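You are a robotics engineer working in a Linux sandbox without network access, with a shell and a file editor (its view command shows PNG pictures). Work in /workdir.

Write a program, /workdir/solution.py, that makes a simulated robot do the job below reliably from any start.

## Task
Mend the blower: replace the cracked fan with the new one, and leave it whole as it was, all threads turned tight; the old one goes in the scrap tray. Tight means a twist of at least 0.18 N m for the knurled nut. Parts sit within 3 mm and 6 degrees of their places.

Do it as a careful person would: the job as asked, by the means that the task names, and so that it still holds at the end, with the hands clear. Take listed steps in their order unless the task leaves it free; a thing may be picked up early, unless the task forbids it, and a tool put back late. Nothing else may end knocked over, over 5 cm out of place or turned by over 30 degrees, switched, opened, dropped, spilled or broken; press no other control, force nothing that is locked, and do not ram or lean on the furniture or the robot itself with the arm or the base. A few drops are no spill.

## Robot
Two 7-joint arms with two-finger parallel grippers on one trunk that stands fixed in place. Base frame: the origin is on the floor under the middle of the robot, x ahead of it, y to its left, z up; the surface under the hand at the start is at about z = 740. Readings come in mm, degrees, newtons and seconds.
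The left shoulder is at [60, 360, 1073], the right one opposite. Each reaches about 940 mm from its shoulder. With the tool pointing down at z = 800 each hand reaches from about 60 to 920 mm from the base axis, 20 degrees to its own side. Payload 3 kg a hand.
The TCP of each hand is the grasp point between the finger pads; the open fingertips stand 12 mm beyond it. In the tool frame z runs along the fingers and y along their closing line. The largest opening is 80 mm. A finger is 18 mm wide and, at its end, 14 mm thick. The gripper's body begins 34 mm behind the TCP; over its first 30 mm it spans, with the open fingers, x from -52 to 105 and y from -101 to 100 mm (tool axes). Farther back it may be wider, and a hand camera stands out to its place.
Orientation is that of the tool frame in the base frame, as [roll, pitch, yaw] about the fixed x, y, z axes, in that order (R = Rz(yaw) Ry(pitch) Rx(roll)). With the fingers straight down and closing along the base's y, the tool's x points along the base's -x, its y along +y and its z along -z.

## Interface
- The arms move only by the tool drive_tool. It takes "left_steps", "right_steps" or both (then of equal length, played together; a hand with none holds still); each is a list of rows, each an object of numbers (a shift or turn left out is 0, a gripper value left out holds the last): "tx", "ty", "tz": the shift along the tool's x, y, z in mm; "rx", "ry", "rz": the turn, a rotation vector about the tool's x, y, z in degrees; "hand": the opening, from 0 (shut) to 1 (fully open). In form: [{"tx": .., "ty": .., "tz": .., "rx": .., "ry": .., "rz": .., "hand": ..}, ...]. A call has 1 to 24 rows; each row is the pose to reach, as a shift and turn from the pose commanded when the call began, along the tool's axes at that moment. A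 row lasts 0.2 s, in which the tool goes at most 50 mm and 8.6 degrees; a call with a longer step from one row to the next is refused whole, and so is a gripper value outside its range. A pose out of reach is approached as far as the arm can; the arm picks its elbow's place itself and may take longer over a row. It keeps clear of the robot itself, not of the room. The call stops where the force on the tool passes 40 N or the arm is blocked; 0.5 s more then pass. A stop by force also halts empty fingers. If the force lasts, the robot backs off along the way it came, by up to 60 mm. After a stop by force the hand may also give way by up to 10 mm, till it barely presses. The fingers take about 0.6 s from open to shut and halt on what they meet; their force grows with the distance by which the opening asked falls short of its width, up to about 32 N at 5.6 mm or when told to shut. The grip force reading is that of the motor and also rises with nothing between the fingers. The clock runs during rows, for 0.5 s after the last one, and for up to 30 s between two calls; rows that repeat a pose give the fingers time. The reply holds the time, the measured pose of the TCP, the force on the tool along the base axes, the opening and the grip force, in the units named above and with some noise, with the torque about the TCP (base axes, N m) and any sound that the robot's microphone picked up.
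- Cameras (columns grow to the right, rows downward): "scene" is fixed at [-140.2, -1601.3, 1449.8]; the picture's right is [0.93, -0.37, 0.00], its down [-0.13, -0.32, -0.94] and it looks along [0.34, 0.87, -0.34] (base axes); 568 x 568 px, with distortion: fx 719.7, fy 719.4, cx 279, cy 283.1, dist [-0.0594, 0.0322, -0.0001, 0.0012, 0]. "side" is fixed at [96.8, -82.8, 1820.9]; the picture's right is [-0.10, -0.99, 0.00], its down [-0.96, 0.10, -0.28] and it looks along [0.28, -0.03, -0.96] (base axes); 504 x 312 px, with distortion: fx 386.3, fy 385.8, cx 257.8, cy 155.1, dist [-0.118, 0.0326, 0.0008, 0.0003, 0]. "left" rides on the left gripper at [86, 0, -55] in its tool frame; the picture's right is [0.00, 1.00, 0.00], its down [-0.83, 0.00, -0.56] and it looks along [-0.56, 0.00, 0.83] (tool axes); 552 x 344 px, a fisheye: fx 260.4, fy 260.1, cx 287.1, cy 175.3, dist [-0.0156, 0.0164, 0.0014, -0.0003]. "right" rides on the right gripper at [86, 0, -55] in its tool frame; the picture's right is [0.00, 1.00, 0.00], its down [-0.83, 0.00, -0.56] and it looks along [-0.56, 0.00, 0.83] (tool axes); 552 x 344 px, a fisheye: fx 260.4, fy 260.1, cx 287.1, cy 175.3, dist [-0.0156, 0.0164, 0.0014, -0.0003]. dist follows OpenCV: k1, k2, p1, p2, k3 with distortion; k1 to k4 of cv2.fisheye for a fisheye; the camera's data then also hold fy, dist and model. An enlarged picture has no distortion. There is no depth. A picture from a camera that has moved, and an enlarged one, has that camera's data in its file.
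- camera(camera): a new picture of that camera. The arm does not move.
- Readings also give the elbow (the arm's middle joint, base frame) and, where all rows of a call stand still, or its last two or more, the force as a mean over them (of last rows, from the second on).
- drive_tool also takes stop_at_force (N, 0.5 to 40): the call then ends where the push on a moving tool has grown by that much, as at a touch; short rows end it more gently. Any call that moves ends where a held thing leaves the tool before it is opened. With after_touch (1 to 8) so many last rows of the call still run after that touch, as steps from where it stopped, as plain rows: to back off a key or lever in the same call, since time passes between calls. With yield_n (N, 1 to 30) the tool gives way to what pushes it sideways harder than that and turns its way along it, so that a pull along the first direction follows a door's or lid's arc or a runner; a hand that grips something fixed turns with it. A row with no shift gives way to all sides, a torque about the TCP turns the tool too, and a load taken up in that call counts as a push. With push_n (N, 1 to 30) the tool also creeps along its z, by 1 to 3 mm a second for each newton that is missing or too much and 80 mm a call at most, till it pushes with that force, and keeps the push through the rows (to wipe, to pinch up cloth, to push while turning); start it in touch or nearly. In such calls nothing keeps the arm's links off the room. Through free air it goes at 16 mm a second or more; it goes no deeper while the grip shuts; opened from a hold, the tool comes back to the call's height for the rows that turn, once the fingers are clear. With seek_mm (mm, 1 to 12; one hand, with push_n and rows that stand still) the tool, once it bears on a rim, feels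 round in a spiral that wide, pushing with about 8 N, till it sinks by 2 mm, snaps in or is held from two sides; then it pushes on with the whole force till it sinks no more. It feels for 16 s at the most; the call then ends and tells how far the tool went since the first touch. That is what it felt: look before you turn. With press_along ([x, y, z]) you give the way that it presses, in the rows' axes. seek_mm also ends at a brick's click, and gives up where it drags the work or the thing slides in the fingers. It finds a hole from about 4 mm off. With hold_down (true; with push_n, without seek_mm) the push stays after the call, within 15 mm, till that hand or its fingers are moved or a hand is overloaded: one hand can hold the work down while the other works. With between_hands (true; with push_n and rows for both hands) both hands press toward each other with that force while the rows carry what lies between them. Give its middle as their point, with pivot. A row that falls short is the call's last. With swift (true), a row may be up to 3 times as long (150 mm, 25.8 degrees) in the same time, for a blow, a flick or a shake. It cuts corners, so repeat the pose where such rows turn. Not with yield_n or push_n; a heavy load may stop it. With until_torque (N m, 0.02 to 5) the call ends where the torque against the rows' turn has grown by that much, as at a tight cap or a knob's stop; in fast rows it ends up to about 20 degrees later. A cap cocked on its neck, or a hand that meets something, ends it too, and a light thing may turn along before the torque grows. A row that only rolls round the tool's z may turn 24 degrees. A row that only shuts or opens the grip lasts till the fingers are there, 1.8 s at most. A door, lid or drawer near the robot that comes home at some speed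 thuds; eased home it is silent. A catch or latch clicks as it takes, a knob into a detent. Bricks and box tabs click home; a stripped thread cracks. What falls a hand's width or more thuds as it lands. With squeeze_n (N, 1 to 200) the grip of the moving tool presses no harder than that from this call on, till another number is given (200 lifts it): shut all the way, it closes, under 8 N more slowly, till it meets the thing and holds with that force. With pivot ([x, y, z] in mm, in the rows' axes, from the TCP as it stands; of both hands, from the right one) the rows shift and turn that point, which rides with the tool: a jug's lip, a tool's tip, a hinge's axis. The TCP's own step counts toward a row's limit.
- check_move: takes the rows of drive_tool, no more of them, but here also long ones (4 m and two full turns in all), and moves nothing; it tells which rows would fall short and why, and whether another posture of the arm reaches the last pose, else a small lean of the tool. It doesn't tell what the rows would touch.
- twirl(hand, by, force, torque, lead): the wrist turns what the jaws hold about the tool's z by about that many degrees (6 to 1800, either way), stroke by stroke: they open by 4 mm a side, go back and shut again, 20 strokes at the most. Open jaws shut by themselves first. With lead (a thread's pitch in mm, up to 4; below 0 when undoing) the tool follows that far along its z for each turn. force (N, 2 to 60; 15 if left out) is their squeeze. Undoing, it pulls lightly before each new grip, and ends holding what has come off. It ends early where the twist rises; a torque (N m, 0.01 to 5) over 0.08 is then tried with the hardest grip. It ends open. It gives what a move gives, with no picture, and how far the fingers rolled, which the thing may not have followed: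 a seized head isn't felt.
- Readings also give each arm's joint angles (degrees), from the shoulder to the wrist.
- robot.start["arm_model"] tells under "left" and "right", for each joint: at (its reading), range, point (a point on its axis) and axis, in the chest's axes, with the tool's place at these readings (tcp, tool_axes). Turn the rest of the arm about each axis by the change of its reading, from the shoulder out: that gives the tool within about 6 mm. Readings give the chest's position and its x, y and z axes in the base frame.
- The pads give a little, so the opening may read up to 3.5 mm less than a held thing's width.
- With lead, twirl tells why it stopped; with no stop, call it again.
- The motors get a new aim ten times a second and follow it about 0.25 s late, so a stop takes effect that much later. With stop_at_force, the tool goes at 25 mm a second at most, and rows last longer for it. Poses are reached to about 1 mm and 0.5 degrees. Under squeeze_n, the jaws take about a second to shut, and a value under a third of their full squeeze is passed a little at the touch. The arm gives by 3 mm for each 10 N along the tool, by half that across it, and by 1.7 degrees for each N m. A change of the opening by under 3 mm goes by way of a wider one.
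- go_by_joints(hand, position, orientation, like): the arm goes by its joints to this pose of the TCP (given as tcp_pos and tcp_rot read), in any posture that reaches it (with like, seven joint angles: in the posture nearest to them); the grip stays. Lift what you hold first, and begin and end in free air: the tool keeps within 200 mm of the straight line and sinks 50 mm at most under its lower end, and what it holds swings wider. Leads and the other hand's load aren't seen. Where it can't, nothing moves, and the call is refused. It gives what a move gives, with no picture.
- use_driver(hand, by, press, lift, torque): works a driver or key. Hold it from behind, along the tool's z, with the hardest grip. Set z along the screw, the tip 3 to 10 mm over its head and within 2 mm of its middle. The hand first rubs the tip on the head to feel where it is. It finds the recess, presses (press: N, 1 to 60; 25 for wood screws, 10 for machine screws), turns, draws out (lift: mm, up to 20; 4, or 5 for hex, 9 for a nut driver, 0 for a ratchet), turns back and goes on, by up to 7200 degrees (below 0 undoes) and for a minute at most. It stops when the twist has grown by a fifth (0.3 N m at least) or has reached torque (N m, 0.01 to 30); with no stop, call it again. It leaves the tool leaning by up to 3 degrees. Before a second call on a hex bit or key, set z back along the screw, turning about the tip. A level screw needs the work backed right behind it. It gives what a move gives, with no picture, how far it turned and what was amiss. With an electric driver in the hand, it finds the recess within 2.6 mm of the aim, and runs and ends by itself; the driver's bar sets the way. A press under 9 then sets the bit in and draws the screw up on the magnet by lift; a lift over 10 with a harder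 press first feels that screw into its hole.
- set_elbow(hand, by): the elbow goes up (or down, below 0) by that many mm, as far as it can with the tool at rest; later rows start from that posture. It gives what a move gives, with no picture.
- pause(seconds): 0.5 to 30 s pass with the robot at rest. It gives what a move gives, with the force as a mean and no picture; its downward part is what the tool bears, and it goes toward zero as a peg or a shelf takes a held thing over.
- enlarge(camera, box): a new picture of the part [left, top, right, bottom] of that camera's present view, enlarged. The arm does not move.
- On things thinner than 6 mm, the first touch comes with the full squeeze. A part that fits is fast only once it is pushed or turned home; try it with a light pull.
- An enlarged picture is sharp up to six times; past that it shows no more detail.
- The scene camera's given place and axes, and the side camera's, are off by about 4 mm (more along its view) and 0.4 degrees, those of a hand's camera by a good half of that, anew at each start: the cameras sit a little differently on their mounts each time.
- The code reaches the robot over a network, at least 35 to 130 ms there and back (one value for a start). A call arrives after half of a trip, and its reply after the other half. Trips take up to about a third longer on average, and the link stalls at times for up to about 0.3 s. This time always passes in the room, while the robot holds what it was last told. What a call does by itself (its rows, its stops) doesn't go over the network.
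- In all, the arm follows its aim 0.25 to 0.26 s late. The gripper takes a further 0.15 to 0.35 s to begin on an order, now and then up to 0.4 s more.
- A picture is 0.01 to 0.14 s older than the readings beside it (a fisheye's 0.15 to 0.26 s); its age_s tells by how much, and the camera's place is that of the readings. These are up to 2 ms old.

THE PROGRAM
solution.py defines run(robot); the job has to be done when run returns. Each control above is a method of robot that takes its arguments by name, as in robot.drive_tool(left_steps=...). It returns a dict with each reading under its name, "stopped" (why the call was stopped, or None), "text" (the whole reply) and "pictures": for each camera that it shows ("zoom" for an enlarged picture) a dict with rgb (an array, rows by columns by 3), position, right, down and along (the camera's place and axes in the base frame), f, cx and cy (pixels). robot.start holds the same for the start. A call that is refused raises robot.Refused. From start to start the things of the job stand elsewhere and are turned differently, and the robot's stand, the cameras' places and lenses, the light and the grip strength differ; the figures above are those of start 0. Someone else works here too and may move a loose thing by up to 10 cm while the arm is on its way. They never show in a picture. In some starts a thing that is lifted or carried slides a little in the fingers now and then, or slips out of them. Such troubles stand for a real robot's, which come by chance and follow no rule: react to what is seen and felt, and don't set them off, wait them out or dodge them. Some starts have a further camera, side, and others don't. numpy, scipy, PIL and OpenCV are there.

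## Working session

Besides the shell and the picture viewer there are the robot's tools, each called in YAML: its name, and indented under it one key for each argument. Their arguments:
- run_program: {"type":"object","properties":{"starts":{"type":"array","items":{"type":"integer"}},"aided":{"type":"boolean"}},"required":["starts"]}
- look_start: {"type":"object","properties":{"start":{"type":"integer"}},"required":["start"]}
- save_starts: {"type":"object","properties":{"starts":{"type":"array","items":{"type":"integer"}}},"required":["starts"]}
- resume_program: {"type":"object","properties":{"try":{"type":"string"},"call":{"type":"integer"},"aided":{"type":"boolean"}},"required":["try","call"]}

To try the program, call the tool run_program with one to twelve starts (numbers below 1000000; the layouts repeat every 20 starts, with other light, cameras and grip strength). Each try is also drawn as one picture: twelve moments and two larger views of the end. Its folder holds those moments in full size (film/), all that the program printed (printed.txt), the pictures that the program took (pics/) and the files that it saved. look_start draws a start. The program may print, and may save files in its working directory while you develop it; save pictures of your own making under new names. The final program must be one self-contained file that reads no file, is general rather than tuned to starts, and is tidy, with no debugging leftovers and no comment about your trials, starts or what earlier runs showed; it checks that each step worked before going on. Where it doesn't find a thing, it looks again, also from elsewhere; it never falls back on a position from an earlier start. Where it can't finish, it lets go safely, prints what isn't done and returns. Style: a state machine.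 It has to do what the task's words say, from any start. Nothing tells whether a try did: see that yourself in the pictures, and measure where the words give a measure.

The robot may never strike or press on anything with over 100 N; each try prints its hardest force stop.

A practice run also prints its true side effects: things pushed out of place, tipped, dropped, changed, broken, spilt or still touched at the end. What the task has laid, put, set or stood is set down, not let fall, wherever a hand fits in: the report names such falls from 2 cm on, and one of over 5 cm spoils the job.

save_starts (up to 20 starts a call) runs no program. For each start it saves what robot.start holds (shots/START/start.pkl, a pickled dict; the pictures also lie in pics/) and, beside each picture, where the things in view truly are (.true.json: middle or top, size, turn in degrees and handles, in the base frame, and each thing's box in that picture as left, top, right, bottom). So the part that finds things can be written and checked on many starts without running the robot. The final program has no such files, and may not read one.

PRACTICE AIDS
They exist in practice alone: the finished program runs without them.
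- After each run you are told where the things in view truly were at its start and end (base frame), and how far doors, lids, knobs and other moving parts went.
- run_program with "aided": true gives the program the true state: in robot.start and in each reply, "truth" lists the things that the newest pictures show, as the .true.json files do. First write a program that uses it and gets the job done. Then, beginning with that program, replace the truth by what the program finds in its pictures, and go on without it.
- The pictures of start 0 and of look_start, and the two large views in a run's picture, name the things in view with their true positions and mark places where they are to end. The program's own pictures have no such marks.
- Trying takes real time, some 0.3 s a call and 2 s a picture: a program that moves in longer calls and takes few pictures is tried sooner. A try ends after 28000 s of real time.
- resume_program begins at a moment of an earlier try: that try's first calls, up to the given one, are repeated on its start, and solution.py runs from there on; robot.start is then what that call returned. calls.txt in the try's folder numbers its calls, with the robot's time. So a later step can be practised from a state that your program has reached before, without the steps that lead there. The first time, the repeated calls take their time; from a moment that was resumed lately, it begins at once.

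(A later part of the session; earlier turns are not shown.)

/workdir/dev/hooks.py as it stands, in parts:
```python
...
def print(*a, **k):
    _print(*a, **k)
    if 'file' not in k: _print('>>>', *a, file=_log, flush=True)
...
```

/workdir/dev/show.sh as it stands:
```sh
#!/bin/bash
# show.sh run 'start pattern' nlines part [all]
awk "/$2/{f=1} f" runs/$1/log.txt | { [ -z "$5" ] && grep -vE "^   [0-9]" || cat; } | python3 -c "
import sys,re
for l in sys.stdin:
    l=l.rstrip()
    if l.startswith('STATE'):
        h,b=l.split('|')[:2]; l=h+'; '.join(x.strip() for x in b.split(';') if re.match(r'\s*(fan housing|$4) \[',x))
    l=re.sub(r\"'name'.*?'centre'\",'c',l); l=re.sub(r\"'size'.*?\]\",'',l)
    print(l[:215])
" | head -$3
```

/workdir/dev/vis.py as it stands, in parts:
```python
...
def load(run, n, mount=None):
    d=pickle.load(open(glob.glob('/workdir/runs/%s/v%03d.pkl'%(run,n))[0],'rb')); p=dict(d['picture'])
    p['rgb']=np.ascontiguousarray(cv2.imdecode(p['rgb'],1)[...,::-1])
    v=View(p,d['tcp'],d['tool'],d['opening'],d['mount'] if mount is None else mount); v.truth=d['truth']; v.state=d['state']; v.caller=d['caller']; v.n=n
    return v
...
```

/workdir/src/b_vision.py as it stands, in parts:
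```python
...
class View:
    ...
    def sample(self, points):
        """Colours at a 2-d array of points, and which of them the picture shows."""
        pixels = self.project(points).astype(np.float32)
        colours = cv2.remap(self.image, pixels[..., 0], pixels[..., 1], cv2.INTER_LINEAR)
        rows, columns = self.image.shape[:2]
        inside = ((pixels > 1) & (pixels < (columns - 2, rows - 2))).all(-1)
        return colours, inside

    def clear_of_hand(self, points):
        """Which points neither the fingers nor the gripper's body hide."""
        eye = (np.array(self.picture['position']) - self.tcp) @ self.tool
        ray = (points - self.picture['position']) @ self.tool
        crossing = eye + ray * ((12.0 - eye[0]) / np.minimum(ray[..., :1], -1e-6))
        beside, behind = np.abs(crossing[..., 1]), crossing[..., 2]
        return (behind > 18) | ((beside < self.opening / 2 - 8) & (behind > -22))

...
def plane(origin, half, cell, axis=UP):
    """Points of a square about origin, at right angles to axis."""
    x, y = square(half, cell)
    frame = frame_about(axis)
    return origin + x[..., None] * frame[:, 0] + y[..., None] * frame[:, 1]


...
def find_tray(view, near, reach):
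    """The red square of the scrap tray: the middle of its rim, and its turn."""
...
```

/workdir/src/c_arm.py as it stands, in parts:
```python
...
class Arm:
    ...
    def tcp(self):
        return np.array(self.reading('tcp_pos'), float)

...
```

```bash
cd /workdir; cat dev/vis.py; cat > dev/t5.py <<'E'
import sys; sys.path.insert(0,'dev')
from vis import *
run='025_start146'
ims=[]
for n in (1,2,23,24):
    v=load(run,n); im=v.picture['rgb']; ims.append(im)
    red, green, blue = np.moveaxis(v.image + 2, -1, 0)
    bench = (green > 1.15 * red) & (green > 1.03 * blue) & (green > 40)
    print(n,bench.sum(), np.median(v.image[bench]+2,0))
    print(find_tray(v,np.array([442.,-441,0]),130.))
cv2.imwrite('pics/t5.png',np.vstack([np.hstack(ims[:2]),np.hstack(ims[2:])])[...,::-1])
E
python3 dev/t5.py
```

```text
import pickle, sys, time, glob
exec(open('/workdir/src/a_head.py').read()); exec(open('/workdir/src/b_vision.py').read())
from PIL import Image
np.set_printoptions(precision=2, suppress=True, linewidth=200)
CAMT=np.array([86.,0,-55]); a=math.atan2(0.56,0.83)
CAMR=np.array([[0,1,0],[-math.cos(a),0,-math.sin(a)],[-math.sin(a),0,math.cos(a)]]).T
def tool_of(p):
    R=np.array([p['right'],p['down'],p['along']]).T@CAMR.T
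    return np.array(p['position'])-R@CAMT, R
def old(path, z='', opening=80, mount=None):
    p=pickle.load(open(path+'.pkl','rb')); tcp,R=tool_of(p)
    if z: p=pickle.load(open(path+z+'.pkl','rb'))
    return View(p,tcp,R,opening,np.zeros(6) if mount is None else mount)
def draw(view, shape, pose, name=None, scale=1):
    im=cv2.resize(view.picture['rgb'],None,fx=scale,fy=scale,interpolation=cv2.INTER_CUBIC)
    if pose is not None:
        for u,v in (view.project(circle_points(shape,pose.top,pose.axis)[0])+0.5)*scale-0.5:
            if abs(u)<5000 and abs(v)<5000: cv2.circle(im,(int(round(u)),int(round(v))),1,(255,0,255),-1)
    if name: Image.fromarray(im).save('/workdir/pics/'+name+'.png')
    return im
exec(open('/workdir/src/c_arm.py').read()); exec(open('/workdir/src/d_job.py').read())
def load(run, n, mount=None):
    d=pickle.load(open(glob.glob('/workdir/runs/%s/v%03d.pkl'%(run,n))[0],'rb')); p=dict(d['picture'])
    p['rgb']=np.ascontiguousarray(cv2.imdecode(p['rgb'],1)[...,::-1])
    v=View(p,d['tcp'],d['tool'],d['opening'],d['mount'] if mount is None else mount); v.truth=d['truth']; v.state=d['state']; v.caller=d['caller']; v.n=n
    return v
NAMES = {'housing': 'fan housing', 'guard': 'fan guard', 'nut': 'knurled nut', 'new fan': 'fan', 'cracked fan': 'cracked fan'}
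def ttop(v,shape):
    t=v.truth[NAMES[shape.name]]; xy=t['handles'][0] if 'handles' in t else t['centre']
    return np.array([xy[0],xy[1],t['foot_top_z'][1]],float)
def meas(run):
    out=[]
    with open(glob.glob('/workdir/runs/%s/meas.pkl'%run)[0],'rb') as f:
        try:
            while True: n,name,p=pickle.load(f); out.append((n,name,Pose(*p)))
        except EOFError: return out
SH={s.name:s for s in (HOUSING,GUARD,NUT,NEW_FAN,OLD_FAN)}
1 68302 [131. 180. 166.]
(Pose(top=array([ 442., -441.,  770.]), axis=array([0., 0., 1.]), support=0.8024478041756659), 15)
2 409 [118. 137. 130.]
(Pose(top=array([ 436., -417.,  770.]), axis=array([0., 0., 1.]), support=0.7100071994240461), 15)
23 16351 [184. 215. 198.]
(Pose(top=array([ 382., -549.,  770.]), axis=array([0., 0., 1.]), support=0.07526262771621818), 80)
24 3905 [186. 216. 193.]
(Pose(top=array([ 499., -432.,  770.]), axis=array([0., 0., 1.]), support=0.08473338203067934), 45)
```

View /workdir/pics/t5.png

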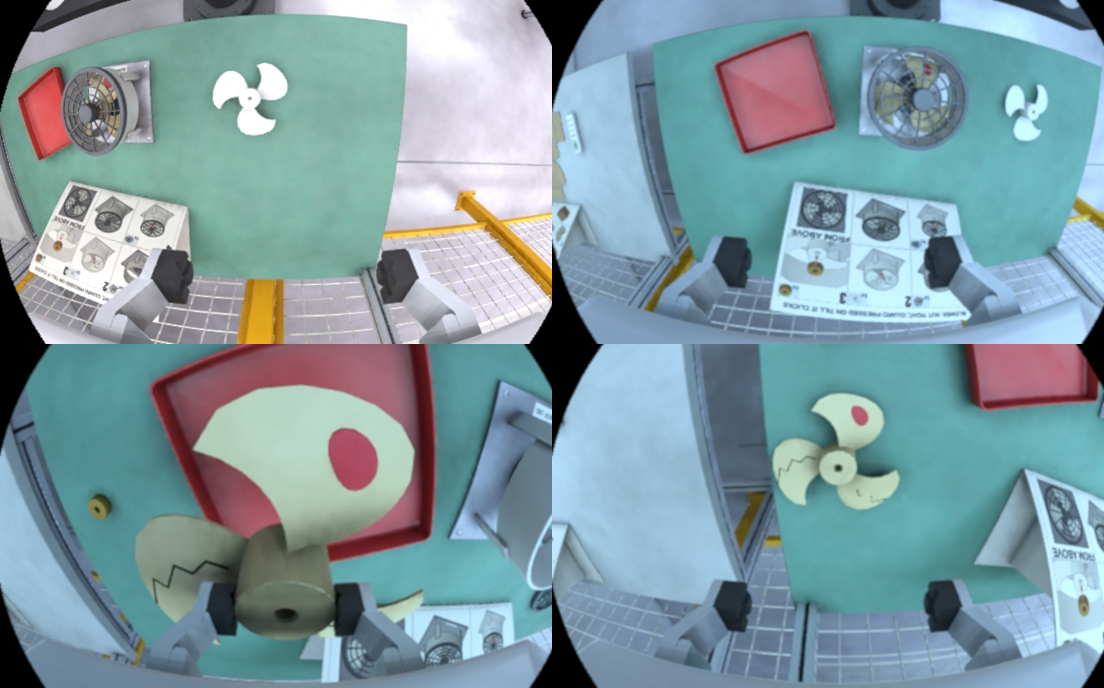

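```bash
cd /workdir; ls shots | tr '\n' ' '; cat > dev/cast.py <<'E'
import sys; sys.path.insert(0,'dev')
from vis import *
seen=set(); R=[]
for f in sorted(glob.glob('runs/*/v001.pkl')):
    run=f.split('/')[1]; s=run.split('start')[1]
    if s in seen: continue
    try: vs=[load(run,n) for n in (1,2)]
    except Exception as e: continue
    if vs[0].state!='survey': continue
    seen.add(s)
    for v in vs:
        pts=plane(np.array([480.,v.tcp[1]*0.6,740.]),230,5.)
        c,ins=v.sample(pts); c=c[ins&v.clear_of_hand(pts)]+2
        m=np.median(c,0); body=np.median(v.image[330:340,240:330].reshape(-1,3),0)+2
        R.append((int(s),v.n,*m,math.log(m[0]/m[1]),math.log(m[2]/m[1]),body[1],math.log(body[0]/body[1]),math.log(body[2]/body[1])))
R=np.array(R); print(len(R)); print(np.percentile(R[:,2:],(0,2,10,50,90,98,100),axis=0))
print(R[np.argsort(R[:,6])][[0,1,2,-5,-4,-3,-2,-1]])
print(np.corrcoef(R[:,[5,6,8,9]].T))
print(np.percentile(R[:,5:7]-R[:,8:10],(0,2,10,50,90,98,100),axis=0))
print(np.percentile(R[:,5]+R[:,6],(0,2,10,50,90,98,100),axis=0))
E
python3 dev/cast.py
```

```text
0 1 10 11 12 13 14 15 16 17 18 19 2 3 4 5 6 7 8 9 144
[[ 82.41 108.62  93.08  -0.41  -0.2   84.    -0.18  -1.54]
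 [ 92.92 113.42  96.16  -0.36  -0.18  94.    -0.02  -1.4 ]
 [ 99.08 127.3  115.07  -0.33  -0.17 110.     0.    -1.25]
 [112.06 144.67 128.97  -0.25  -0.11 132.     0.07  -0.04]
 [132.53 166.23 152.25  -0.15  -0.05 160.4    0.22   0.05]
 [145.02 181.72 167.67  -0.1   -0.02 232.42   0.28   0.08]
 [158.66 207.99 184.88  -0.06   0.06 257.     0.31   0.17]]
[[110.     1.   123.38 155.   126.89  -0.23  -0.2  149.     0.1   -0.08]
 [ 84.     2.   128.94 148.92 122.19  -0.14  -0.2  143.     0.09  -0.07]
 [ 52.     1.   109.9  140.19 116.07  -0.24  -0.19 141.     0.15  -0.19]
 [ 46.     1.    99.41 142.71 139.28  -0.36  -0.02 125.     0.14  -0.24]
 [ 48.     1.    93.16 129.03 126.62  -0.33  -0.02 120.     0.26  -0.23]
 [ 46.     2.   131.78 165.02 162.16  -0.22  -0.02 138.     0.01   0.1 ]
 [ 48.     2.    98.1  118.19 119.    -0.19   0.01 113.    -0.01   0.07]
 [146.     2.   104.8  158.32 168.12  -0.41   0.06 144.    -0.18   0.17]]
[[ 1.   -0.16 -0.18  0.33]
 [-0.16  1.   -0.37  0.22]
 [-0.18 -0.37  1.   -0.57]
 [ 0.33  0.22 -0.57  1.  ]]
[[-0.58 -0.15]
 [-0.58 -0.14]
 [-0.5  -0.13]
 [-0.31 -0.09]
 [-0.2   1.13]
 [-0.16  1.3 ]
 [-0.14  1.38]]
[-0.53 -0.46 -0.44 -0.37 -0.25 -0.16 -0.1 ]
```

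```bash
cd /workdir; dev/show.sh 025_start147 'STATE park_nut' 40 'knurled nut' all | cut -c1-200; echo; dev/show.sh 025_start148 'STATE press_guard' 50 'fan guard' all | cut -c1-200
```

```text
STATE park_nut 157.7 fan housing [ 517. -190.  852.] -71.0 0; knurled nut [ 517. -191.  860.] 68.0 0
   159.2 r drive n4 {'stop_at_force': 10.0} [517.1, -190.8, 878.4] [-179.8, 0.0, 30.4] F [-0.9, -0.5, -0.1] T -0.01 w 28.3 44.0
   162.8 r drive n15  [517.8, -190.4, 877.9] [179.7, -0.1, -179.6] F [-0.5, -0.3, -1.2] T 0.01 w 28.3 44.5
   165.6 r drive n20  [517.0, -444.5, 878.0] [179.9, -0.1, -179.9] F [-0.7, -2.5, -0.9] T 0.0 w 0.1 24.9 heard: thud | stopped in row 12 (right hand): the held thing left the tool; the commanded pose 
>>> Could not lay the nut aside: the nut has left the fingers.
STATE recover 165.6 fan housing [ 517. -190.  852.] -71.0 0; knurled nut [ 525. -324.  754.] 117.0 180
   167.1 r drive n5  [517.0, -441.3, 985.4] [-180.0, 0.0, -179.7] F [0.4, 0.3, 0.7] T -0.01 w 0.1 24.9
   168.5 r drive n4  [492.1, -365.6, 985.1] [-180.0, 0.0, -179.8] F [-0.2, 0.5, 0.4] T 0.0 w 79.9 0.1
  FIND v15 nut [ 485.8 -339.   846. ] sup 0.57 err [-39.2 -15.   92. ] tilt 180 yaw 117.0
  MEASURE v16 nut [ 489.7 -338.8  839.6] axis [2.6 3.1] sup 0.44 intool [  2.3  26.8 145.5] err [-35.3 -14.8  85.6] tilt 180 yaw 117.0
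  FIND v15 nut [ 524.8 -325.5  754. ] sup 1.00 err [-0.2 -1.5  0. ] tilt 180 yaw 117.0
  MEASURE v17 nut [ 524.5 -324.4  755.4] axis [-0.6  0. ] sup 0.97 intool [-32.5  41.1 229.7] err [-0.5 -0.4  1.4] tilt 180 yaw 117.0
   170.9 r drive n4  [491.7, -365.3, 984.9] [179.9, -0.1, -89.6] F [-0.7, 0.3, -0.6] T 0.0 w 79.9 0.0
   172.0 r drive n3  [517.7, -389.4, 985.4] [179.9, -0.1, -90.5] F [-0.2, 0.7, 0.4] T -0.01 w 79.9 0.0
  FIND v19 nut [ 521.8 -366.   846. ] sup 0.53 err [ -3.2 -42.   92. ] tilt 180 yaw 117.0
  MEASURE v20 nut [ 517.6 -368.3  844.4] axis [2.1 0.8] sup 0.37 intool [-21.3   0.  140.9] err [ -7.4 -44.3  90.4] tilt 180 yaw 117.0
  FIND v19 nut [ 526.3 -322.5  754. ] sup 1.00 err [1.3 1.5 0. ] tilt 180 yaw 117.0
  MEASURE v21 nut [ 524.8 -324.9  756.6] axis [-0.1  0.2] sup 0.96 intool [-64.9  -6.9 228.7] err [-0.2 -0.9  2.6] tilt 180 yaw 117.0
STATE put_straight 172.0 fan housing [ 517. -190.  852.] -71.0 0; knurled nut [ 525. -324.  754.] 117.0 180
>>> Could not lay the nut aside: there is no room for the hand.
STATE recover 172.0 fan housing [ 517. -190.  852.] -71.0 0; knurled nut [ 525. -324.  754.] 117.0 180
   173.8 r drive n1  [517.6, -389.4, 985.4] [-179.8, 0.3, -90.5] F [0.1, 0.4, -0.1] T 0.03 w 79.9 0.1
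   175.2 r drive n4  [518.0, -389.2, 985.2] [179.9, 0.3, 179.6] F [0.2, 0.6, 0.1] T 0.01 w 79.9 0.0
   176.5 r drive n4  [499.3, -325.5, 985.3] [-179.7, 0.0, -179.7] F [-0.4, 0.2, -0.6] T 0.0 w 79.9 0.0
  FIND v22 nut [ 487.3 -326.4  846. ] sup 0.56 err [-37.7  -2.4  92. ] tilt 180 yaw 117.0
  MEASURE v23 nut [ 491.4 -325.9  841.2] axis [2.7 0.2] sup 0.40 intool [  7.9   0.4 144.1] err [-33.6  -1.9  87.2] tilt 180 yaw 117.0
  FIND v22 nut [ 524.8 -324.9  754. ] sup 0.99 err [-0.2 -0.9  0. ] tilt 180 yaw 117.0
  MEASURE v24 nut [ 524.2 -323.9  756.1] axis [-0.3 -0. ] sup 0.97 intool [-24.9   2.7 229.2] err [-0.8  0.1  2.1] tilt 180 yaw 117.0
   178.9 r drive n4  [499.0, -325.3, 985.5] [-179.9, 0.1, -89.6] F [-0.8, 0.3, 0.1] T -0.03 w 79.9 0.1
   180.0 r drive n3  [524.3, -350.2, 984.1] [179.9, 0.0, -90.6] F [0.1, 0.1, 0.4] T -0.05 w 79.9 0.0
  FIND v26 nut [ 520.3 -357.9  846. ] sup 0.56 err [ -4.7 -33.9  92. ] tilt 180 yaw 117.0
  MEASURE v27 nut [ 518.1 -361.1  853.3] axis [ 2.2 -0.8] sup 0.37 intool [ 11.    5.9 130.8] err [ -6.9 -37.1  99.3] tilt 180 yaw 117.0
  FIND v26 nut [ 524.8 -324.9  754. ] sup 1.00 err [-0.2 -0.9  0. ] tilt 180 yaw 117.0
  MEASURE v28 nut [ 524.4 -324.   755.2] axis [ 0.1 -0.4] sup 0.97 intool [-26.2  -0.2 228.9] err [-0.6 -0.   1.2] tilt 180 yaw 117.0
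STATE put_straight 180.0 fan housing [ 517. -190.  852.] -71.0 0; knurled nut [ 525. -324.  754.] 117.0 180
>>> Could not lay the nut aside: there is no room for the hand.
STATE recover 180.0 fan housing [ 517. -190.  852.] -71.0 0; knurled nut [ 525. -324.  754.] 117.0 180
   181.9 r drive n1  [524.2, -349.9, 985.4] [179.9, 0.0, -90.5] F [-0.1, -0.2, 0.3] T -0.01 w 79.9 0.0
   183.3 r drive n4  [524.2, -350.5, 985.2] [-180.0, 0.2, 179.6] F [1.1, -1.2, 0.1] T 0.02 w 79.9 0.0
   184.4 r drive n3  [499.5, -323.9, 985.4] [-179.7, -0.2, -179.5] F [0.2, 0.3, 0.1] T 0.0 w 79.9 0.0

STATE press_guard 459.7 fan housing [545.  31. 852.] -92.0 0; fan guard [544.  31. 884.] -93.0 0
   462.4 l drive n10 {'stop_at_force': 10.0} [545.0, 30.9, 872.2] [-179.8, -0.4, 179.4] F [0.7, 0.4, 0.2] T 0.15 w 42.0 35.5 heard: snap | stopped in row 10 (left hand): the force on the tool changed 
   463.4 l drive n1  [544.0, 31.2, 872.4] [-179.8, -0.4, 179.4] F [0.9, 0.6, -0.8] T 0.01 w 59.7 0.1
   464.6 l drive n3  [544.7, 29.7, 902.8] [179.7, -0.4, 179.4] F [-1.2, -0.8, -0.5] T -0.01 w 59.7 0.0
   465.7 l drive n3  [517.4, 31.5, 928.0] [179.9, 0.2, 180.0] F [0.0, -0.4, -0.9] T -0.01 w 79.5 0.1
  MEASURE v33 guard [544.2  31.8 873.7] axis [0.1 0.1] sup 0.66 intool [-26.6   0.2  54.4] err [-0.8  0.8  1.7] tilt 0 yaw -93.0
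>>> Could not press the guard on: the guard is not home.
STATE recover 465.7 fan housing [545.  31. 852.] -92.0 0; fan guard [545.  31. 872.] -93.0 0
   467.9 l drive n3  [519.2, 32.4, 984.5] [-179.6, 0.1, -179.9] F [-0.4, 0.4, 0.0] T -0.01 w 79.5 0.0
   468.7 l drive n1  [520.0, 31.4, 985.1] [179.9, 0.2, 180.0] F [0.2, 1.1, 0.3] T 0.0 w 79.5 0.1
  FIND v34 guard [542.2  31.8 872. ] sup 0.53 err [-2.8  0.8  0. ] tilt 0 yaw -93.0
  MEASURE v35 guard [544.6  32.1 872.4] axis [0.1 0.1] sup 0.68 intool [-24.2   0.5 112.8] err [-0.4  1.1  0.4] tilt 0 yaw -93.0
  FIND v34 guard none
   471.8 l drive n4  [519.1, 32.5, 983.8] [180.0, -0.3, 89.6] F [0.2, -0.2, 0.4] T 0.04 w 79.5 0.2
   472.9 l drive n3  [544.3, 58.6, 985.1] [-179.9, 0.2, 90.3] F [0.0, 0.1, -0.8] T -0.02 w 79.5 0.0
  FIND v37 guard [544.2  33.8 872. ] sup 0.51 err [-0.8  2.8  0. ] tilt 0 yaw -93.0
  MEASURE v38 guard [544.8  32.1 872.4] axis [-0.1 -0.2] sup 0.72 intool [-26.1   0.6 112.8] err [-0.2  1.1  0.4] tilt 0 yaw -93.0
STATE pick_guard 472.9 fan housing [545.  31. 852.] -92.0 0; fan guard [545.  31. 872.] -93.0 0
   475.9 l drive n4  [543.9, 58.0, 984.6] [-179.9, 0.3, -179.5] F [-0.5, 0.6, -0.2] T 0.01 w 79.5 0.0
   477.2 l drive n4  [518.5, 31.5, 927.7] [-180.0, -0.2, 179.6] F [-0.3, 0.1, -0.6] T -0.02 w 79.5 0.0
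  MEASURE v39 guard [544.2  31.9 872.3] axis [0. 0.] sup 0.67 intool [-25.9   0.5  55.3] err [-0.8  0.9  0.3] tilt 0 yaw -93.0
   478.8 l drive n3  [544.7, 33.2, 889.0] [-180.0, -0.3, 179.6] F [0.2, -0.6, -0.4] T 0.04 w 59.8 0.1
   480.4 l drive n5 {'stop_at_force': 6.0} [544.4, 29.9, 872.4] [-180.0, -0.2, 179.6] F [0.3, 0.1, -0.6] T -0.02 w 59.8 0.0
   481.2 l drive n1  [544.4, 31.8, 871.1] [-179.8, 0.2, 179.6] F [0.0, -0.8, -0.6] T 0.01 w 59.8 0.1
   482.8 l drive n1  [544.2, 31.5, 871.1] [-179.8, 0.3, 179.6] F [0.0, 0.8, 0.2] T 0.02 w 42.0 35.3
STATE press_guard 482.8 fan housing [545.  31. 852.] -92.0 0; fan guard [545.  31. 872.] -93.0 0
   484.2 l drive n4 {'stop_at_force': 10.0} [544.2, 31.5, 871.1] [-179.8, 0.3, 179.6] F [0.2, 0.1, 0.0] T -0.05 w 42.0 35.8 stopped in row 4 (left hand): the force on the tool changed by as much as wa
   485.4 l drive n7 {'stop_at_force': 4.0} [544.2, 31.6, 871.1] [-179.8, 0.3, 179.5] F [-0.1, -0.1, -0.7] T -0.05 w 42.0 35.6 stopped in row 3 (left hand): the force on the tool changed by as much as 
   486.2 l drive n1  [544.2, 31.7, 871.1] [-179.8, -0.1, 179.5] F [-1.4, -2.5, 0.6] T 0.09 w 42.0 36.6
   487.1 l drive n1  [544.9, 32.5, 871.1] [179.7, 0.0, 179.6] F [0.5, -0.1, 0.9] T -0.01 w 60.1 0.1
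   488.3 l drive n3  [544.9, 32.4, 899.7] [-179.8, -0.1, 179.6] F [-0.7, -0.1, 0.3] T -0.01 w 60.1 0.1
   489.6 l drive n3  [517.8, 32.2, 928.7] [-179.8, -0.1, -180.0] F [0.2, 0.3, -0.3] T 0.03 w 80.1 0.0
  MEASURE v40 guard [544.4  33.1 872.6] axis [0.1 0.1] sup 0.66 intool [-26.7   1.   56.1] err [-0.6  1.1  0.6] tilt 0 yaw -93.0
   494.8 l drive n18  [432.7, 499.7, 1068.0] [179.7, 0.1, 180.0] F [0.6, -0.1, -1.3] T -0.03 w 80.1 0.1
>>> The blower is mended.
```

View /workdir/runs/025_start147/film.png

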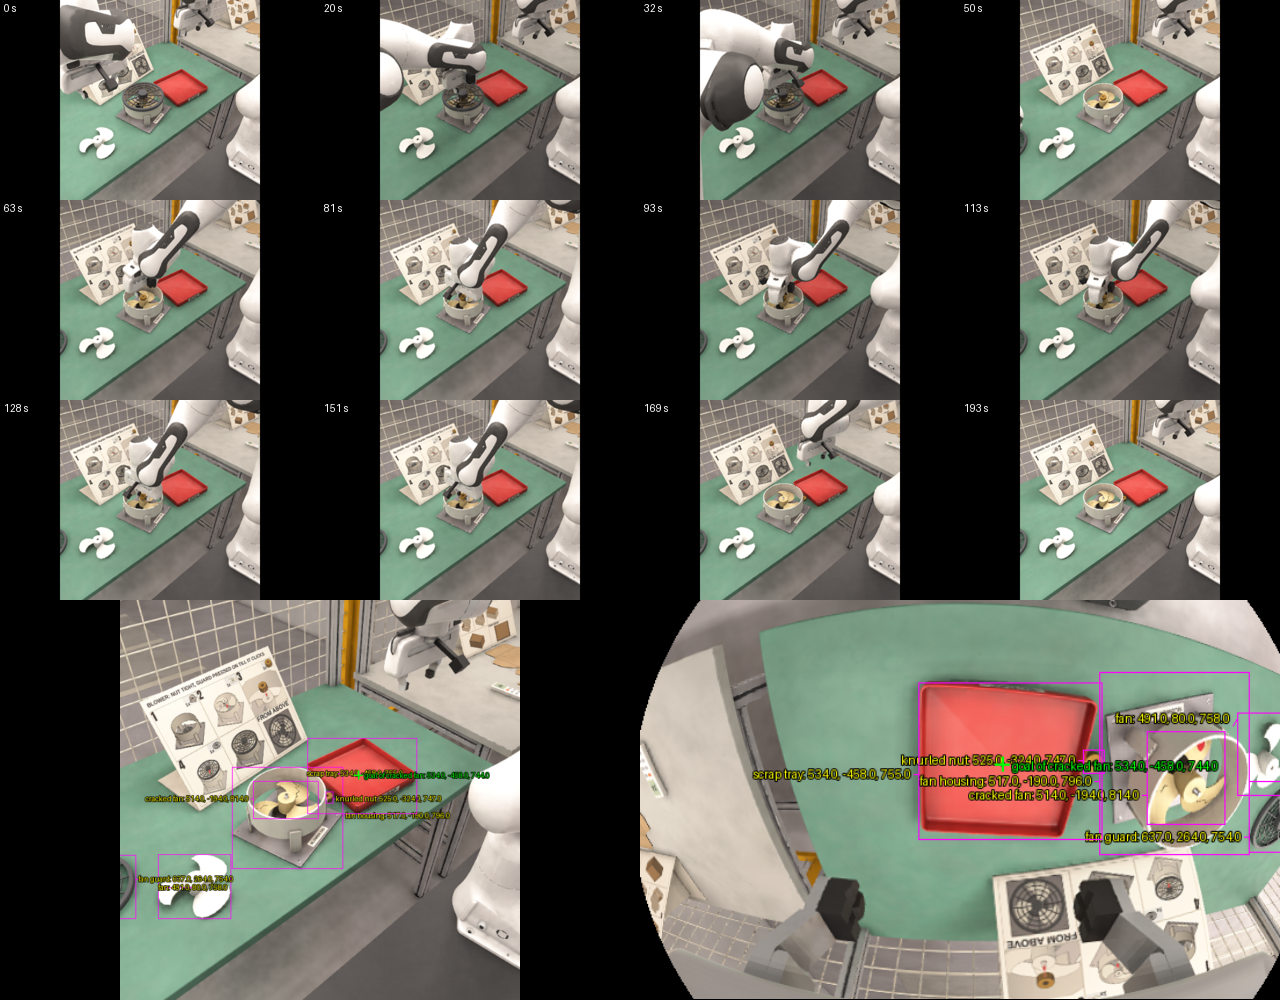

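```bash
cd /workdir; cat dev/slips.py; for r in $(ls runs | grep -E '^0(0[5-9]|1|2)'); do f=runs/$r/log.txt; [ -f $f ] || continue; grep -q "STATE survey" $f || continue; grep -q INJECT $f && continue; echo $r $(grep -c "left the fingers" $f) $(grep -c "is mended" $f); done | awk '{n++; s+=($2>0); ok+=$3; if($2>0||$3==0) printf "%s(%s,%s) ",$1,$2,$3} END{print "\n" n, s, ok}'
```

```text
import glob, re, sys
n=0
for f in sorted(glob.glob('runs/%s/log.txt' % (sys.argv[1] if len(sys.argv)>1 else '*'))):
    L=open(f).read().split('\n')
    if not any('STATE undo_nut' in l for l in L): continue
    n+=1
    for i,l in enumerate(L):
        if 'left the fingers' in l and l.startswith('>>>') and not any('INJECT' in x for x in L[max(0,i-4):i]):
            print('==',f.split('/')[1], l[4:70])
            j=i-1; out=[]
            while j>0 and len(out)<4:
                if re.match(r'   \d',L[j]): out.append(re.sub(r' F \[.*?\] T \S+','',L[j])[:150])
                j-=1
            print('\n'.join(out[::-1][-3:]))
print(n)
013_start41(0,0) 013_start42(1,0) 013_start43(0,0) 013_start46(0,0) 014_start45(0,0) 014_start49(2,1) 014_start50(0,0) 014_start51(2,1) 015_start60(2,1) 016_start41(0,0) 016_start42(0,0) 016_start43(0,0) 016_start44(0,0) 016_start45(0,0) 016_start46(0,0) 016_start47(0,0) 016_start48(0,0) 016_start49(0,0) 016_start50(0,0) 016_start51(0,0) 016_start52(0,0) 022_start112(1,0) 023_start114(1,1) 023_start119(1,1) 023_start121(1,0) 025_start144(1,1) 025_start146(1,0) 025_start147(1,0) 
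65 11 43
```

```bash
cd /workdir; cat runs/025_start147/film/* >/dev/null 2>&1; ls runs/025_start147/film; python3 - <<'E'
import json
print(json.dumps(json.load(open('/workdir/shots/0/pics/000_scene.true.json')) if __import__('os').path.exists('/workdir/shots/0/pics/000_scene.true.json') else __import__('os').listdir('/workdir/shots/0'))[:2500])
E
```

```text
00_0s.png
01_20s.png
02_32s.png
03_50s.png
04_63s.png
05_81s.png
06_93s.png
07_113s.png
08_128s.png
09_151s.png
10_169s.png
11_193s.png
{"time_s": 0.0, "things": [{"name": "fan housing", "centre": [418.0, -18.0, 796.0], "size": [200.0, 200.0, 112.0], "yaw": -91.0, "tilt": 0, "foot_top_z": [740.0, 852.0], "box": [209, 265, 310, 340]}, {"name": "fan", "centre": [405.0, 229.0, 758.0], "size": [158.0, 154.0, 36.0], "yaw": -69.0, "tilt": 0, "foot_top_z": [740.0, 776.0], "handles": [[408.0, 233.0, 769.0]], "box": [197, 272, 221, 290]}, {"name": "knurled nut", "centre": [418.0, -18.0, 839.0], "size": [30.0, 29.0, 14.0], "yaw": -91.0, "tilt": 0, "foot_top_z": [832.0, 846.0]}, {"name": "fan guard", "centre": [418.0, -18.0, 858.0], "size": [194.0, 194.0, 29.0], "yaw": -91.0, "tilt": 0, "foot_top_z": [843.0, 872.0], "box": [218, 262, 296, 294]}, {"name": "cracked fan", "centre": [413.0, -20.0, 814.0], "size": [158.0, 154.0, 36.0], "yaw": -91.0, "tilt": 0, "foot_top_z": [796.0, 832.0], "handles": [[418.0, -18.0, 825.0]], "box": [249, 281, 277, 287]}, {"name": "scrap", "top": [415.0, -377.0, 744.0], "size": [214.0, 214.0], "yaw": -110.0}, {"name": "leaflet", "centre": [725.0, -114.0, 873.0], "size": [420.0, 193.0, 265.0], "yaw": -78.0, "tilt": 0, "foot_top_z": [740.0, 1005.0], "box": [306, 194, 472, 353]}, {"name": "scrap tray", "centre": [415.0, -377.0, 755.0], "size": [220.0, 220.0, 30.0], "yaw": -110.0, "tilt": 0, "foot_top_z":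 [740.0, 770.0], "box": [262, 345, 375, 407]}]}
```

```bash
cd /workdir; python3 dev/slips.py '0[12]*' | grep -E "^==|^[0-9]" ; for r in 013_start42 014_start49 014_start51 015_start60 022_start112 023_start114 023_start119 023_start121 025_start144 025_start146 025_start147; do echo $r; grep -A1 "left the fingers" runs/$r/log.txt | cut -c1-260; done
```

```text
== 013_start42 Could not take the cracked fan out: the cracked fan has left the f
== 014_start49 Could not bring the new fan to the shaft: the new fan has left the
== 014_start49 Could not bring the new fan to the shaft: the new fan has left the
== 014_start51 Could not lay the cracked fan in the scrap tray: the cracked fan h
== 014_start51 Could not bring the guard to the housing: the guard has left the f
== 015_start60 Could not bring the guard to the housing: the guard has left the f
== 015_start60 Could not bring the guard to the housing: the guard has left the f
== 017_start81 Could not lay the nut aside: the nut has left the fingers.
== 017_start86 Could not undo the nut: the nut has left the fingers.
== 022_start112 Could not lay the nut aside: the nut has left the fingers.
== 023_start114 Could not bring the new fan to the shaft: the new fan has left the
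== 023_start119 Could not bring the guard to the housing: the guard has left the f
== 023_start121 Could not lay the nut aside: the nut has left the fingers.
== 025_start144 Could not bring the nut to the shaft: the nut has left the fingers
== 025_start146 Could not lay the nut aside: the nut has left the fingers.
== 025_start147 Could not lay the nut aside: the nut has left the fingers.
84
013_start42
>>> Could not take the cracked fan out: the cracked fan has left the fingers.
STATE pull_old_fan 190.2 | fan housing [434.  16. 852.] -43.0 0; fan [527. 386. 776.] 10.0 0; knurled nut [ 279. -179.  754.] -121.0 0; fan guard [355. 263. 769.] -44.0 0; cracked fan [434.  16. 832.] -35.0 0 | mounts [-0.62, 1.19, -1.52, -0.05, -0.04, 0.0] [2
014_start49
>>> Could not bring the new fan to the shaft: the new fan has left the fingers.
STATE recover 244.8 | fan housing [410. -47. 852.] -105.0 0; fan [468. 318. 776.] -139.0 0; knurled nut [ 496. -515.  754.] 180.0 0; fan guard [610. 510. 769.] -105.0 0; cracked fan [ 399. -350.  780.] -105.0 0 | mounts [0.9, -2.4, 1.43, -0.16, 0.11, -0.04] [-
--
>>> Could not bring the new fan to the shaft: the new fan has left the fingers.
STATE recover 266.3 | fan housing [410. -47. 852.] -105.0 0; fan [476. 346. 776.] -152.0 0; knurled nut [ 496. -515.  754.] 180.0 0; fan guard [610. 510. 769.] -105.0 0; cracked fan [ 399. -350.  780.] -105.0 0 | mounts [0.9, -2.4, 1.43, -0.16, 0.11, -0.04] [-
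014_start51
>>> Could not lay the cracked fan in the scrap tray: the cracked fan has left the fingers.
STATE recover 190.8 | fan housing [440. -38. 852.] -92.0 0; fan [414. 246. 776.] 14.0 0; knurled nut [ 375. -525.  754.] -180.0 0; fan guard [605. 391. 769.] -93.0 0; cracked fan [440. -38. 832.] -92.0 0 | mounts [1.82, -0.05, -1.48, -0.28, 0.17, 0.06] [-1.26,
--
>>> Could not bring the guard to the housing: the guard has left the fingers.
STATE recover 435.4 | fan housing [440. -42. 852.] -88.0 0; fan [440. -42. 832.] 28.0 0; knurled nut [440. -42. 846.] -15.0 0; fan guard [578. 311. 769.] -94.0 0; cracked fan [ 407. -337.  780.] -91.0 0 | mounts [1.82, -0.05, -1.48, -0.28, 0.17, 0.06] [-1.26, 
015_start60
>>> Could not bring the guard to the housing: the guard has left the fingers.
STATE recover 450.3 | fan housing [418. -18. 852.] -87.0 0; fan [418. -18. 832.] -91.0 0; knurled nut [418. -18. 846.] -117.0 0; fan guard [551. 428. 769.] -90.0 0; cracked fan [ 415. -376.  780.] -86.0 0 | mounts [-1.01, -0.73, 3.54, -0.12, 0.06, 0.0] [0.96, 
--
>>> Could not bring the guard to the housing: the guard has left the fingers.
STATE recover 470.8 | fan housing [418. -18. 852.] -87.0 0; fan [418. -18. 832.] -91.0 0; knurled nut [418. -18. 846.] -117.0 0; fan guard [549. 433. 769.] -91.0 0; cracked fan [ 415. -376.  780.] -86.0 0 | mounts [-1.01, -0.73, 3.54, -0.12, 0.06, 0.0] [0.96, 
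022_start112
>>> Could not lay the nut aside: the nut has left the fingers.
STATE recover 191.3 | fan housing [448. -37. 852.] -89.0 0; fan [607. 271. 776.] -109.0 0; knurled nut [ 438. -109.  819.] 172.0 19; fan guard [378. 198. 769.] -89.0 0; cracked fan [448. -38. 834.] -84.0 1 | mounts [1.56, -0.79, -4.37, 0.03, 0.0, 0.01] [-1.16,
023_start114
>>> Could not bring the new fan to the shaft: the new fan has left the fingers.
STATE recover 228.2 | fan housing [493.  73. 852.] -47.0 0; fan [596. 409. 776.] -74.0 0; knurled nut [ 436. -167.  754.] -144.0 0; fan guard [452. 560. 769.] -55.0 0; cracked fan [ 654. -247.  780.] -46.0 0 | mounts [2.63, 0.95, -0.22, -0.37, -0.05, -0.11] [-
023_start119
>>> Could not bring the guard to the housing: the guard has left the fingers.
STATE recover 455.1 | fan housing [409.  67. 852.] -51.0 0; fan [409.  67. 832.] 65.0 0; knurled nut [409.  67. 846.] 59.0 0; fan guard [747. 337. 769.] -54.0 0; cracked fan [ 492. -294.  780.] -49.0 0 | mounts [-2.78, -3.94, 2.88, -0.31, -0.03, 0.06] [-1.09, 
023_start121
>>> Could not lay the nut aside: the nut has left the fingers.
STATE recover 173.8 | fan housing [444.  58. 852.] -59.0 0; fan [505. 411. 776.] 29.0 0; knurled nut [400. -11. 760.] 46.0 180; fan guard [733. 339. 769.] -57.0 0; cracked fan [444.  58. 832.] -59.0 0 | mounts [0.63, -0.17, 0.01, -0.37, -0.01, -0.01] [-2.35, -
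025_start144
>>> Could not bring the nut to the shaft: the nut has left the fingers.
STATE recover 296.1 | fan housing [520. 112. 852.] -67.0 0; fan [520. 112. 832.] -74.0 0; knurled nut [343. -72. 754.] -146.0 0; fan guard [678. 369. 769.] -67.0 0; cracked fan [ 443. -269.  780.] -66.0 0 | mounts [-1.5, 0.08, 4.45, 0.11, 0.11, -0.05] [0.44, -
025_start146
>>> Could not lay the nut aside: the nut has left the fingers.
STATE recover 184.9 | fan housing [ 442. -132.  852.] -93.0 0; fan [451. 207. 776.] -10.0 0; knurled nut [ 485. -667.  754.] -143.0 0; fan guard [695. 214. 769.] -93.0 0; cracked fan [ 442. -132.  832.] -93.0 0 | mounts [0.51, 0.45, 3.23, -0.48, 0.05, -0.01] [
025_start147
>>> Could not lay the nut aside: the nut has left the fingers.
STATE recover 165.6 | fan housing [ 517. -190.  852.] -71.0 0; fan [492.  75. 776.] 165.0 0; knurled nut [ 525. -324.  754.] 117.0 180; fan guard [637. 264. 769.] -77.0 0; cracked fan [ 518. -190.  832.] -71.0 0 | mounts [1.26, 1.51, -4.4, -0.3, 0.34, 0.02] [-
```

```bash
cd /workdir; python3 - <<'E'
import cv2,numpy as np
a=cv2.imread('runs/025_start147/film/11_193s.png'); b=cv2.imread('runs/025_start146/film/11_455s.png'); c=cv2.imread('runs/025_start147/film/08_128s.png')
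print(a.shape)
f=lambda im,x,y:cv2.resize(im[y:y+200,x:x+200],None,fx=3,fy=3,interpolation=cv2.INTER_CUBIC)
cv2.imwrite('pics/t6.png',np.hstack([f(a,140,190),f(b,150,200)]))
E
```

```text
(400, 640, 3)
```

View /workdir/pics/t6.png

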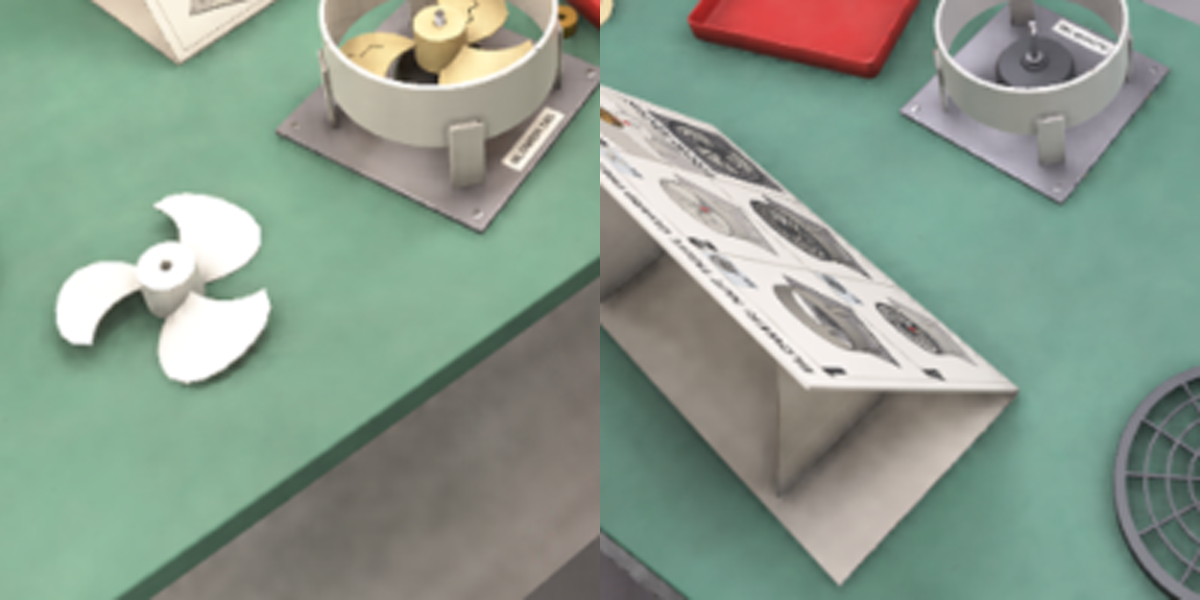

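```bash
cd /workdir; cat > dev/cast2.py <<'E'
import sys; sys.path.insert(0,'dev')
from vis import *
def usual(v):
    pts=plane(np.array([520.,np.clip(v.tcp[1],-400,400),740.]),300,8.)
    c,seen=v.sample(pts); c=c[seen&v.clear_of_hand(pts)&(c.max(-1)>40)]+2
    if len(c)<10: return np.array([1,1,1.]),0
    warm=np.log(c[:,0]/c[:,1])
    return np.median(c[warm<np.percentile(warm,15)+0.08],0),len(c)
def oldu(v):
    red, green, blue = np.moveaxis(v.image + 2, -1, 0)
    bench = (green > 1.15 * red) & (green > 1.03 * blue) & (green > 40)
    return np.median(v.image[bench] + 2, 0) if bench.sum() > 500 else np.array([100.0, 140.0, 125.0])
ch=lambda m:np.log([m[0]/m[1],m[2]/m[1]])
R=[]
for f in sorted(glob.glob('runs/0[12]*/v001.pkl')):
    run=f.split('/')[1]
    ref={}
    for p in sorted(glob.glob(f'runs/{run}/v*.pkl')):
        d=pickle.load(open(p,'rb'))
        if d['picture'].get('model')!='fisheye': continue
        v=load(run,int(p[-7:-4])); u,n=usual(v); key=round(v.picture['f'],3),round(v.picture['cx'],3)
        ref.setdefault(key,u)
        R.append((run,v.n,v.state,n,ch(u)-ch(ref[key]),math.log(u[1]/ref[key][1]),ch(u)-ch(oldu(v)),math.log(u[1]/oldu(v)[1])))
print(len(R))
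for k in (3,4,5,6,7): print(k,np.percentile([r[k] for r in R],(0,1,10,50,90,99,100),axis=0).T)
for r in sorted(R,key=lambda r:-np.abs(r[4]).max())[:8]: print(r)
E
timeout 560 python3 dev/cast2.py
```

```text
976
3 [1602.   1701.75 2148.   3843.   5627.   5653.   5681.  ]
4 [[-0.23 -0.21 -0.03  0.    0.05  0.1   0.12]
 [-0.06 -0.04 -0.01  0.    0.04  0.12  0.13]]
5 [-0.32 -0.25 -0.14  0.    0.15  0.29  0.42]
6 [[-0.4  -0.38 -0.01 -0.    0.01  0.01  0.02]
 [-0.01 -0.01 -0.    0.    0.01  0.14  0.15]]
7 [-0.39 -0.25 -0.02  0.    0.02  0.05  0.25]
('025_start146', 23, 'scrap_old_fan', 2945, array([-0.23,  0.11], dtype=float32), -0.22600813683179677, array([-0.4 ,  0.11], dtype=float32), -0.38723209253234053)
('025_start146', 47, 'scrap_old_fan', 2947, array([-0.23,  0.11], dtype=float32), -0.21898152367216503, array([-0.31,  0.12], dtype=float32), 0.017153123017416082)
('025_start146', 31, 'scrap_old_fan', 2959, array([-0.23,  0.11], dtype=float32), -0.16598899688245786, array([-0.39,  0.11], dtype=float32), -0.3859204689660324)
('025_start146', 39, 'scrap_old_fan', 2930, array([-0.23,  0.11], dtype=float32), -0.1774136146714202, array([-0.32,  0.11], dtype=float32), 0.008119905885617175)
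('025_start146', 15, 'recover', 3574, array([-0.22,  0.11], dtype=float32), -0.017955747032246273, array([-0.21,  0.14]), 0.24981591023002267)
('025_start146', 24, 'recover', 2989, array([-0.22,  0.11], dtype=float32), -0.08180053240318903, array([-0.39,  0.14], dtype=float32), -0.24766476867372506)
('025_start146', 40, 'recover', 3005, array([-0.22,  0.11], dtype=float32), -0.07356972203497215, array([-0.39,  0.15], dtype=float32), -0.25778316569486837)
('025_start146', 32, 'recover', 2977, array([-0.22,  0.11], dtype=float32), -0.052901666379576134, array([-0.4 ,  0.14], dtype=float32), -0.2416502838349747)
```

```bash
cd /workdir; grep -l "is mended" runs/*/log.txt | while read f; do grep "STATE press_guard" $f | tail -1 | grep -oE "knurled nut \[[^]]*\] \S+ 1[0-9][0-9]" | sed "s|^|$f |"; done; for r in 023_start121 025_start147 022_start112; do echo $r; grep -n -m1 -B1 "left the fingers" runs/$r/log.txt | cut -c1-100; done; grep -nE " 17[2-4]\.[0-9]" runs/023_start121/calls.txt | cut -c1-100 | head; grep -nE " 16[4-6]\.[0-9]" runs/025_start147/calls.txt | cut -c1-100| head -4;  grep -nE " 19[0-2]\.[0-9]" runs/022_start112/calls.txt | cut -c1-100| head -4; head -3 runs/022_start112/calls.txt | cut -c1-200
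```

```text
023_start121
107-   173.8 r drive n12  [369.2, -89.4, 879.4] [179.6, 0.1, 179.9] F [-0.8, -1.3, -0.3] T 0.0 w 0.2
108:>>> Could not lay the nut aside: the nut has left the fingers.
025_start147
101-   165.6 r drive n20  [517.0, -444.5, 878.0] [179.9, -0.1, -179.9] F [-0.7, -2.5, -0.9] T 0.0 w 
102:>>> Could not lay the nut aside: the nut has left the fingers.
022_start112
118-   191.3 r drive n21  [444.4, -236.0, 876.8] [179.6, -0.1, 179.9] F [0.5, -2.1, 0.5] T 0.02 w 0.
119:>>> Could not lay the nut aside: the nut has left the fingers.
101:101 173.8 s drive_tool
95:95 165.6 s drive_tool
111:111 191.3 s drive_tool
1 1.3 s drive_tool
2 3.6 s drive_tool
3 4.8 s drive_tool
```

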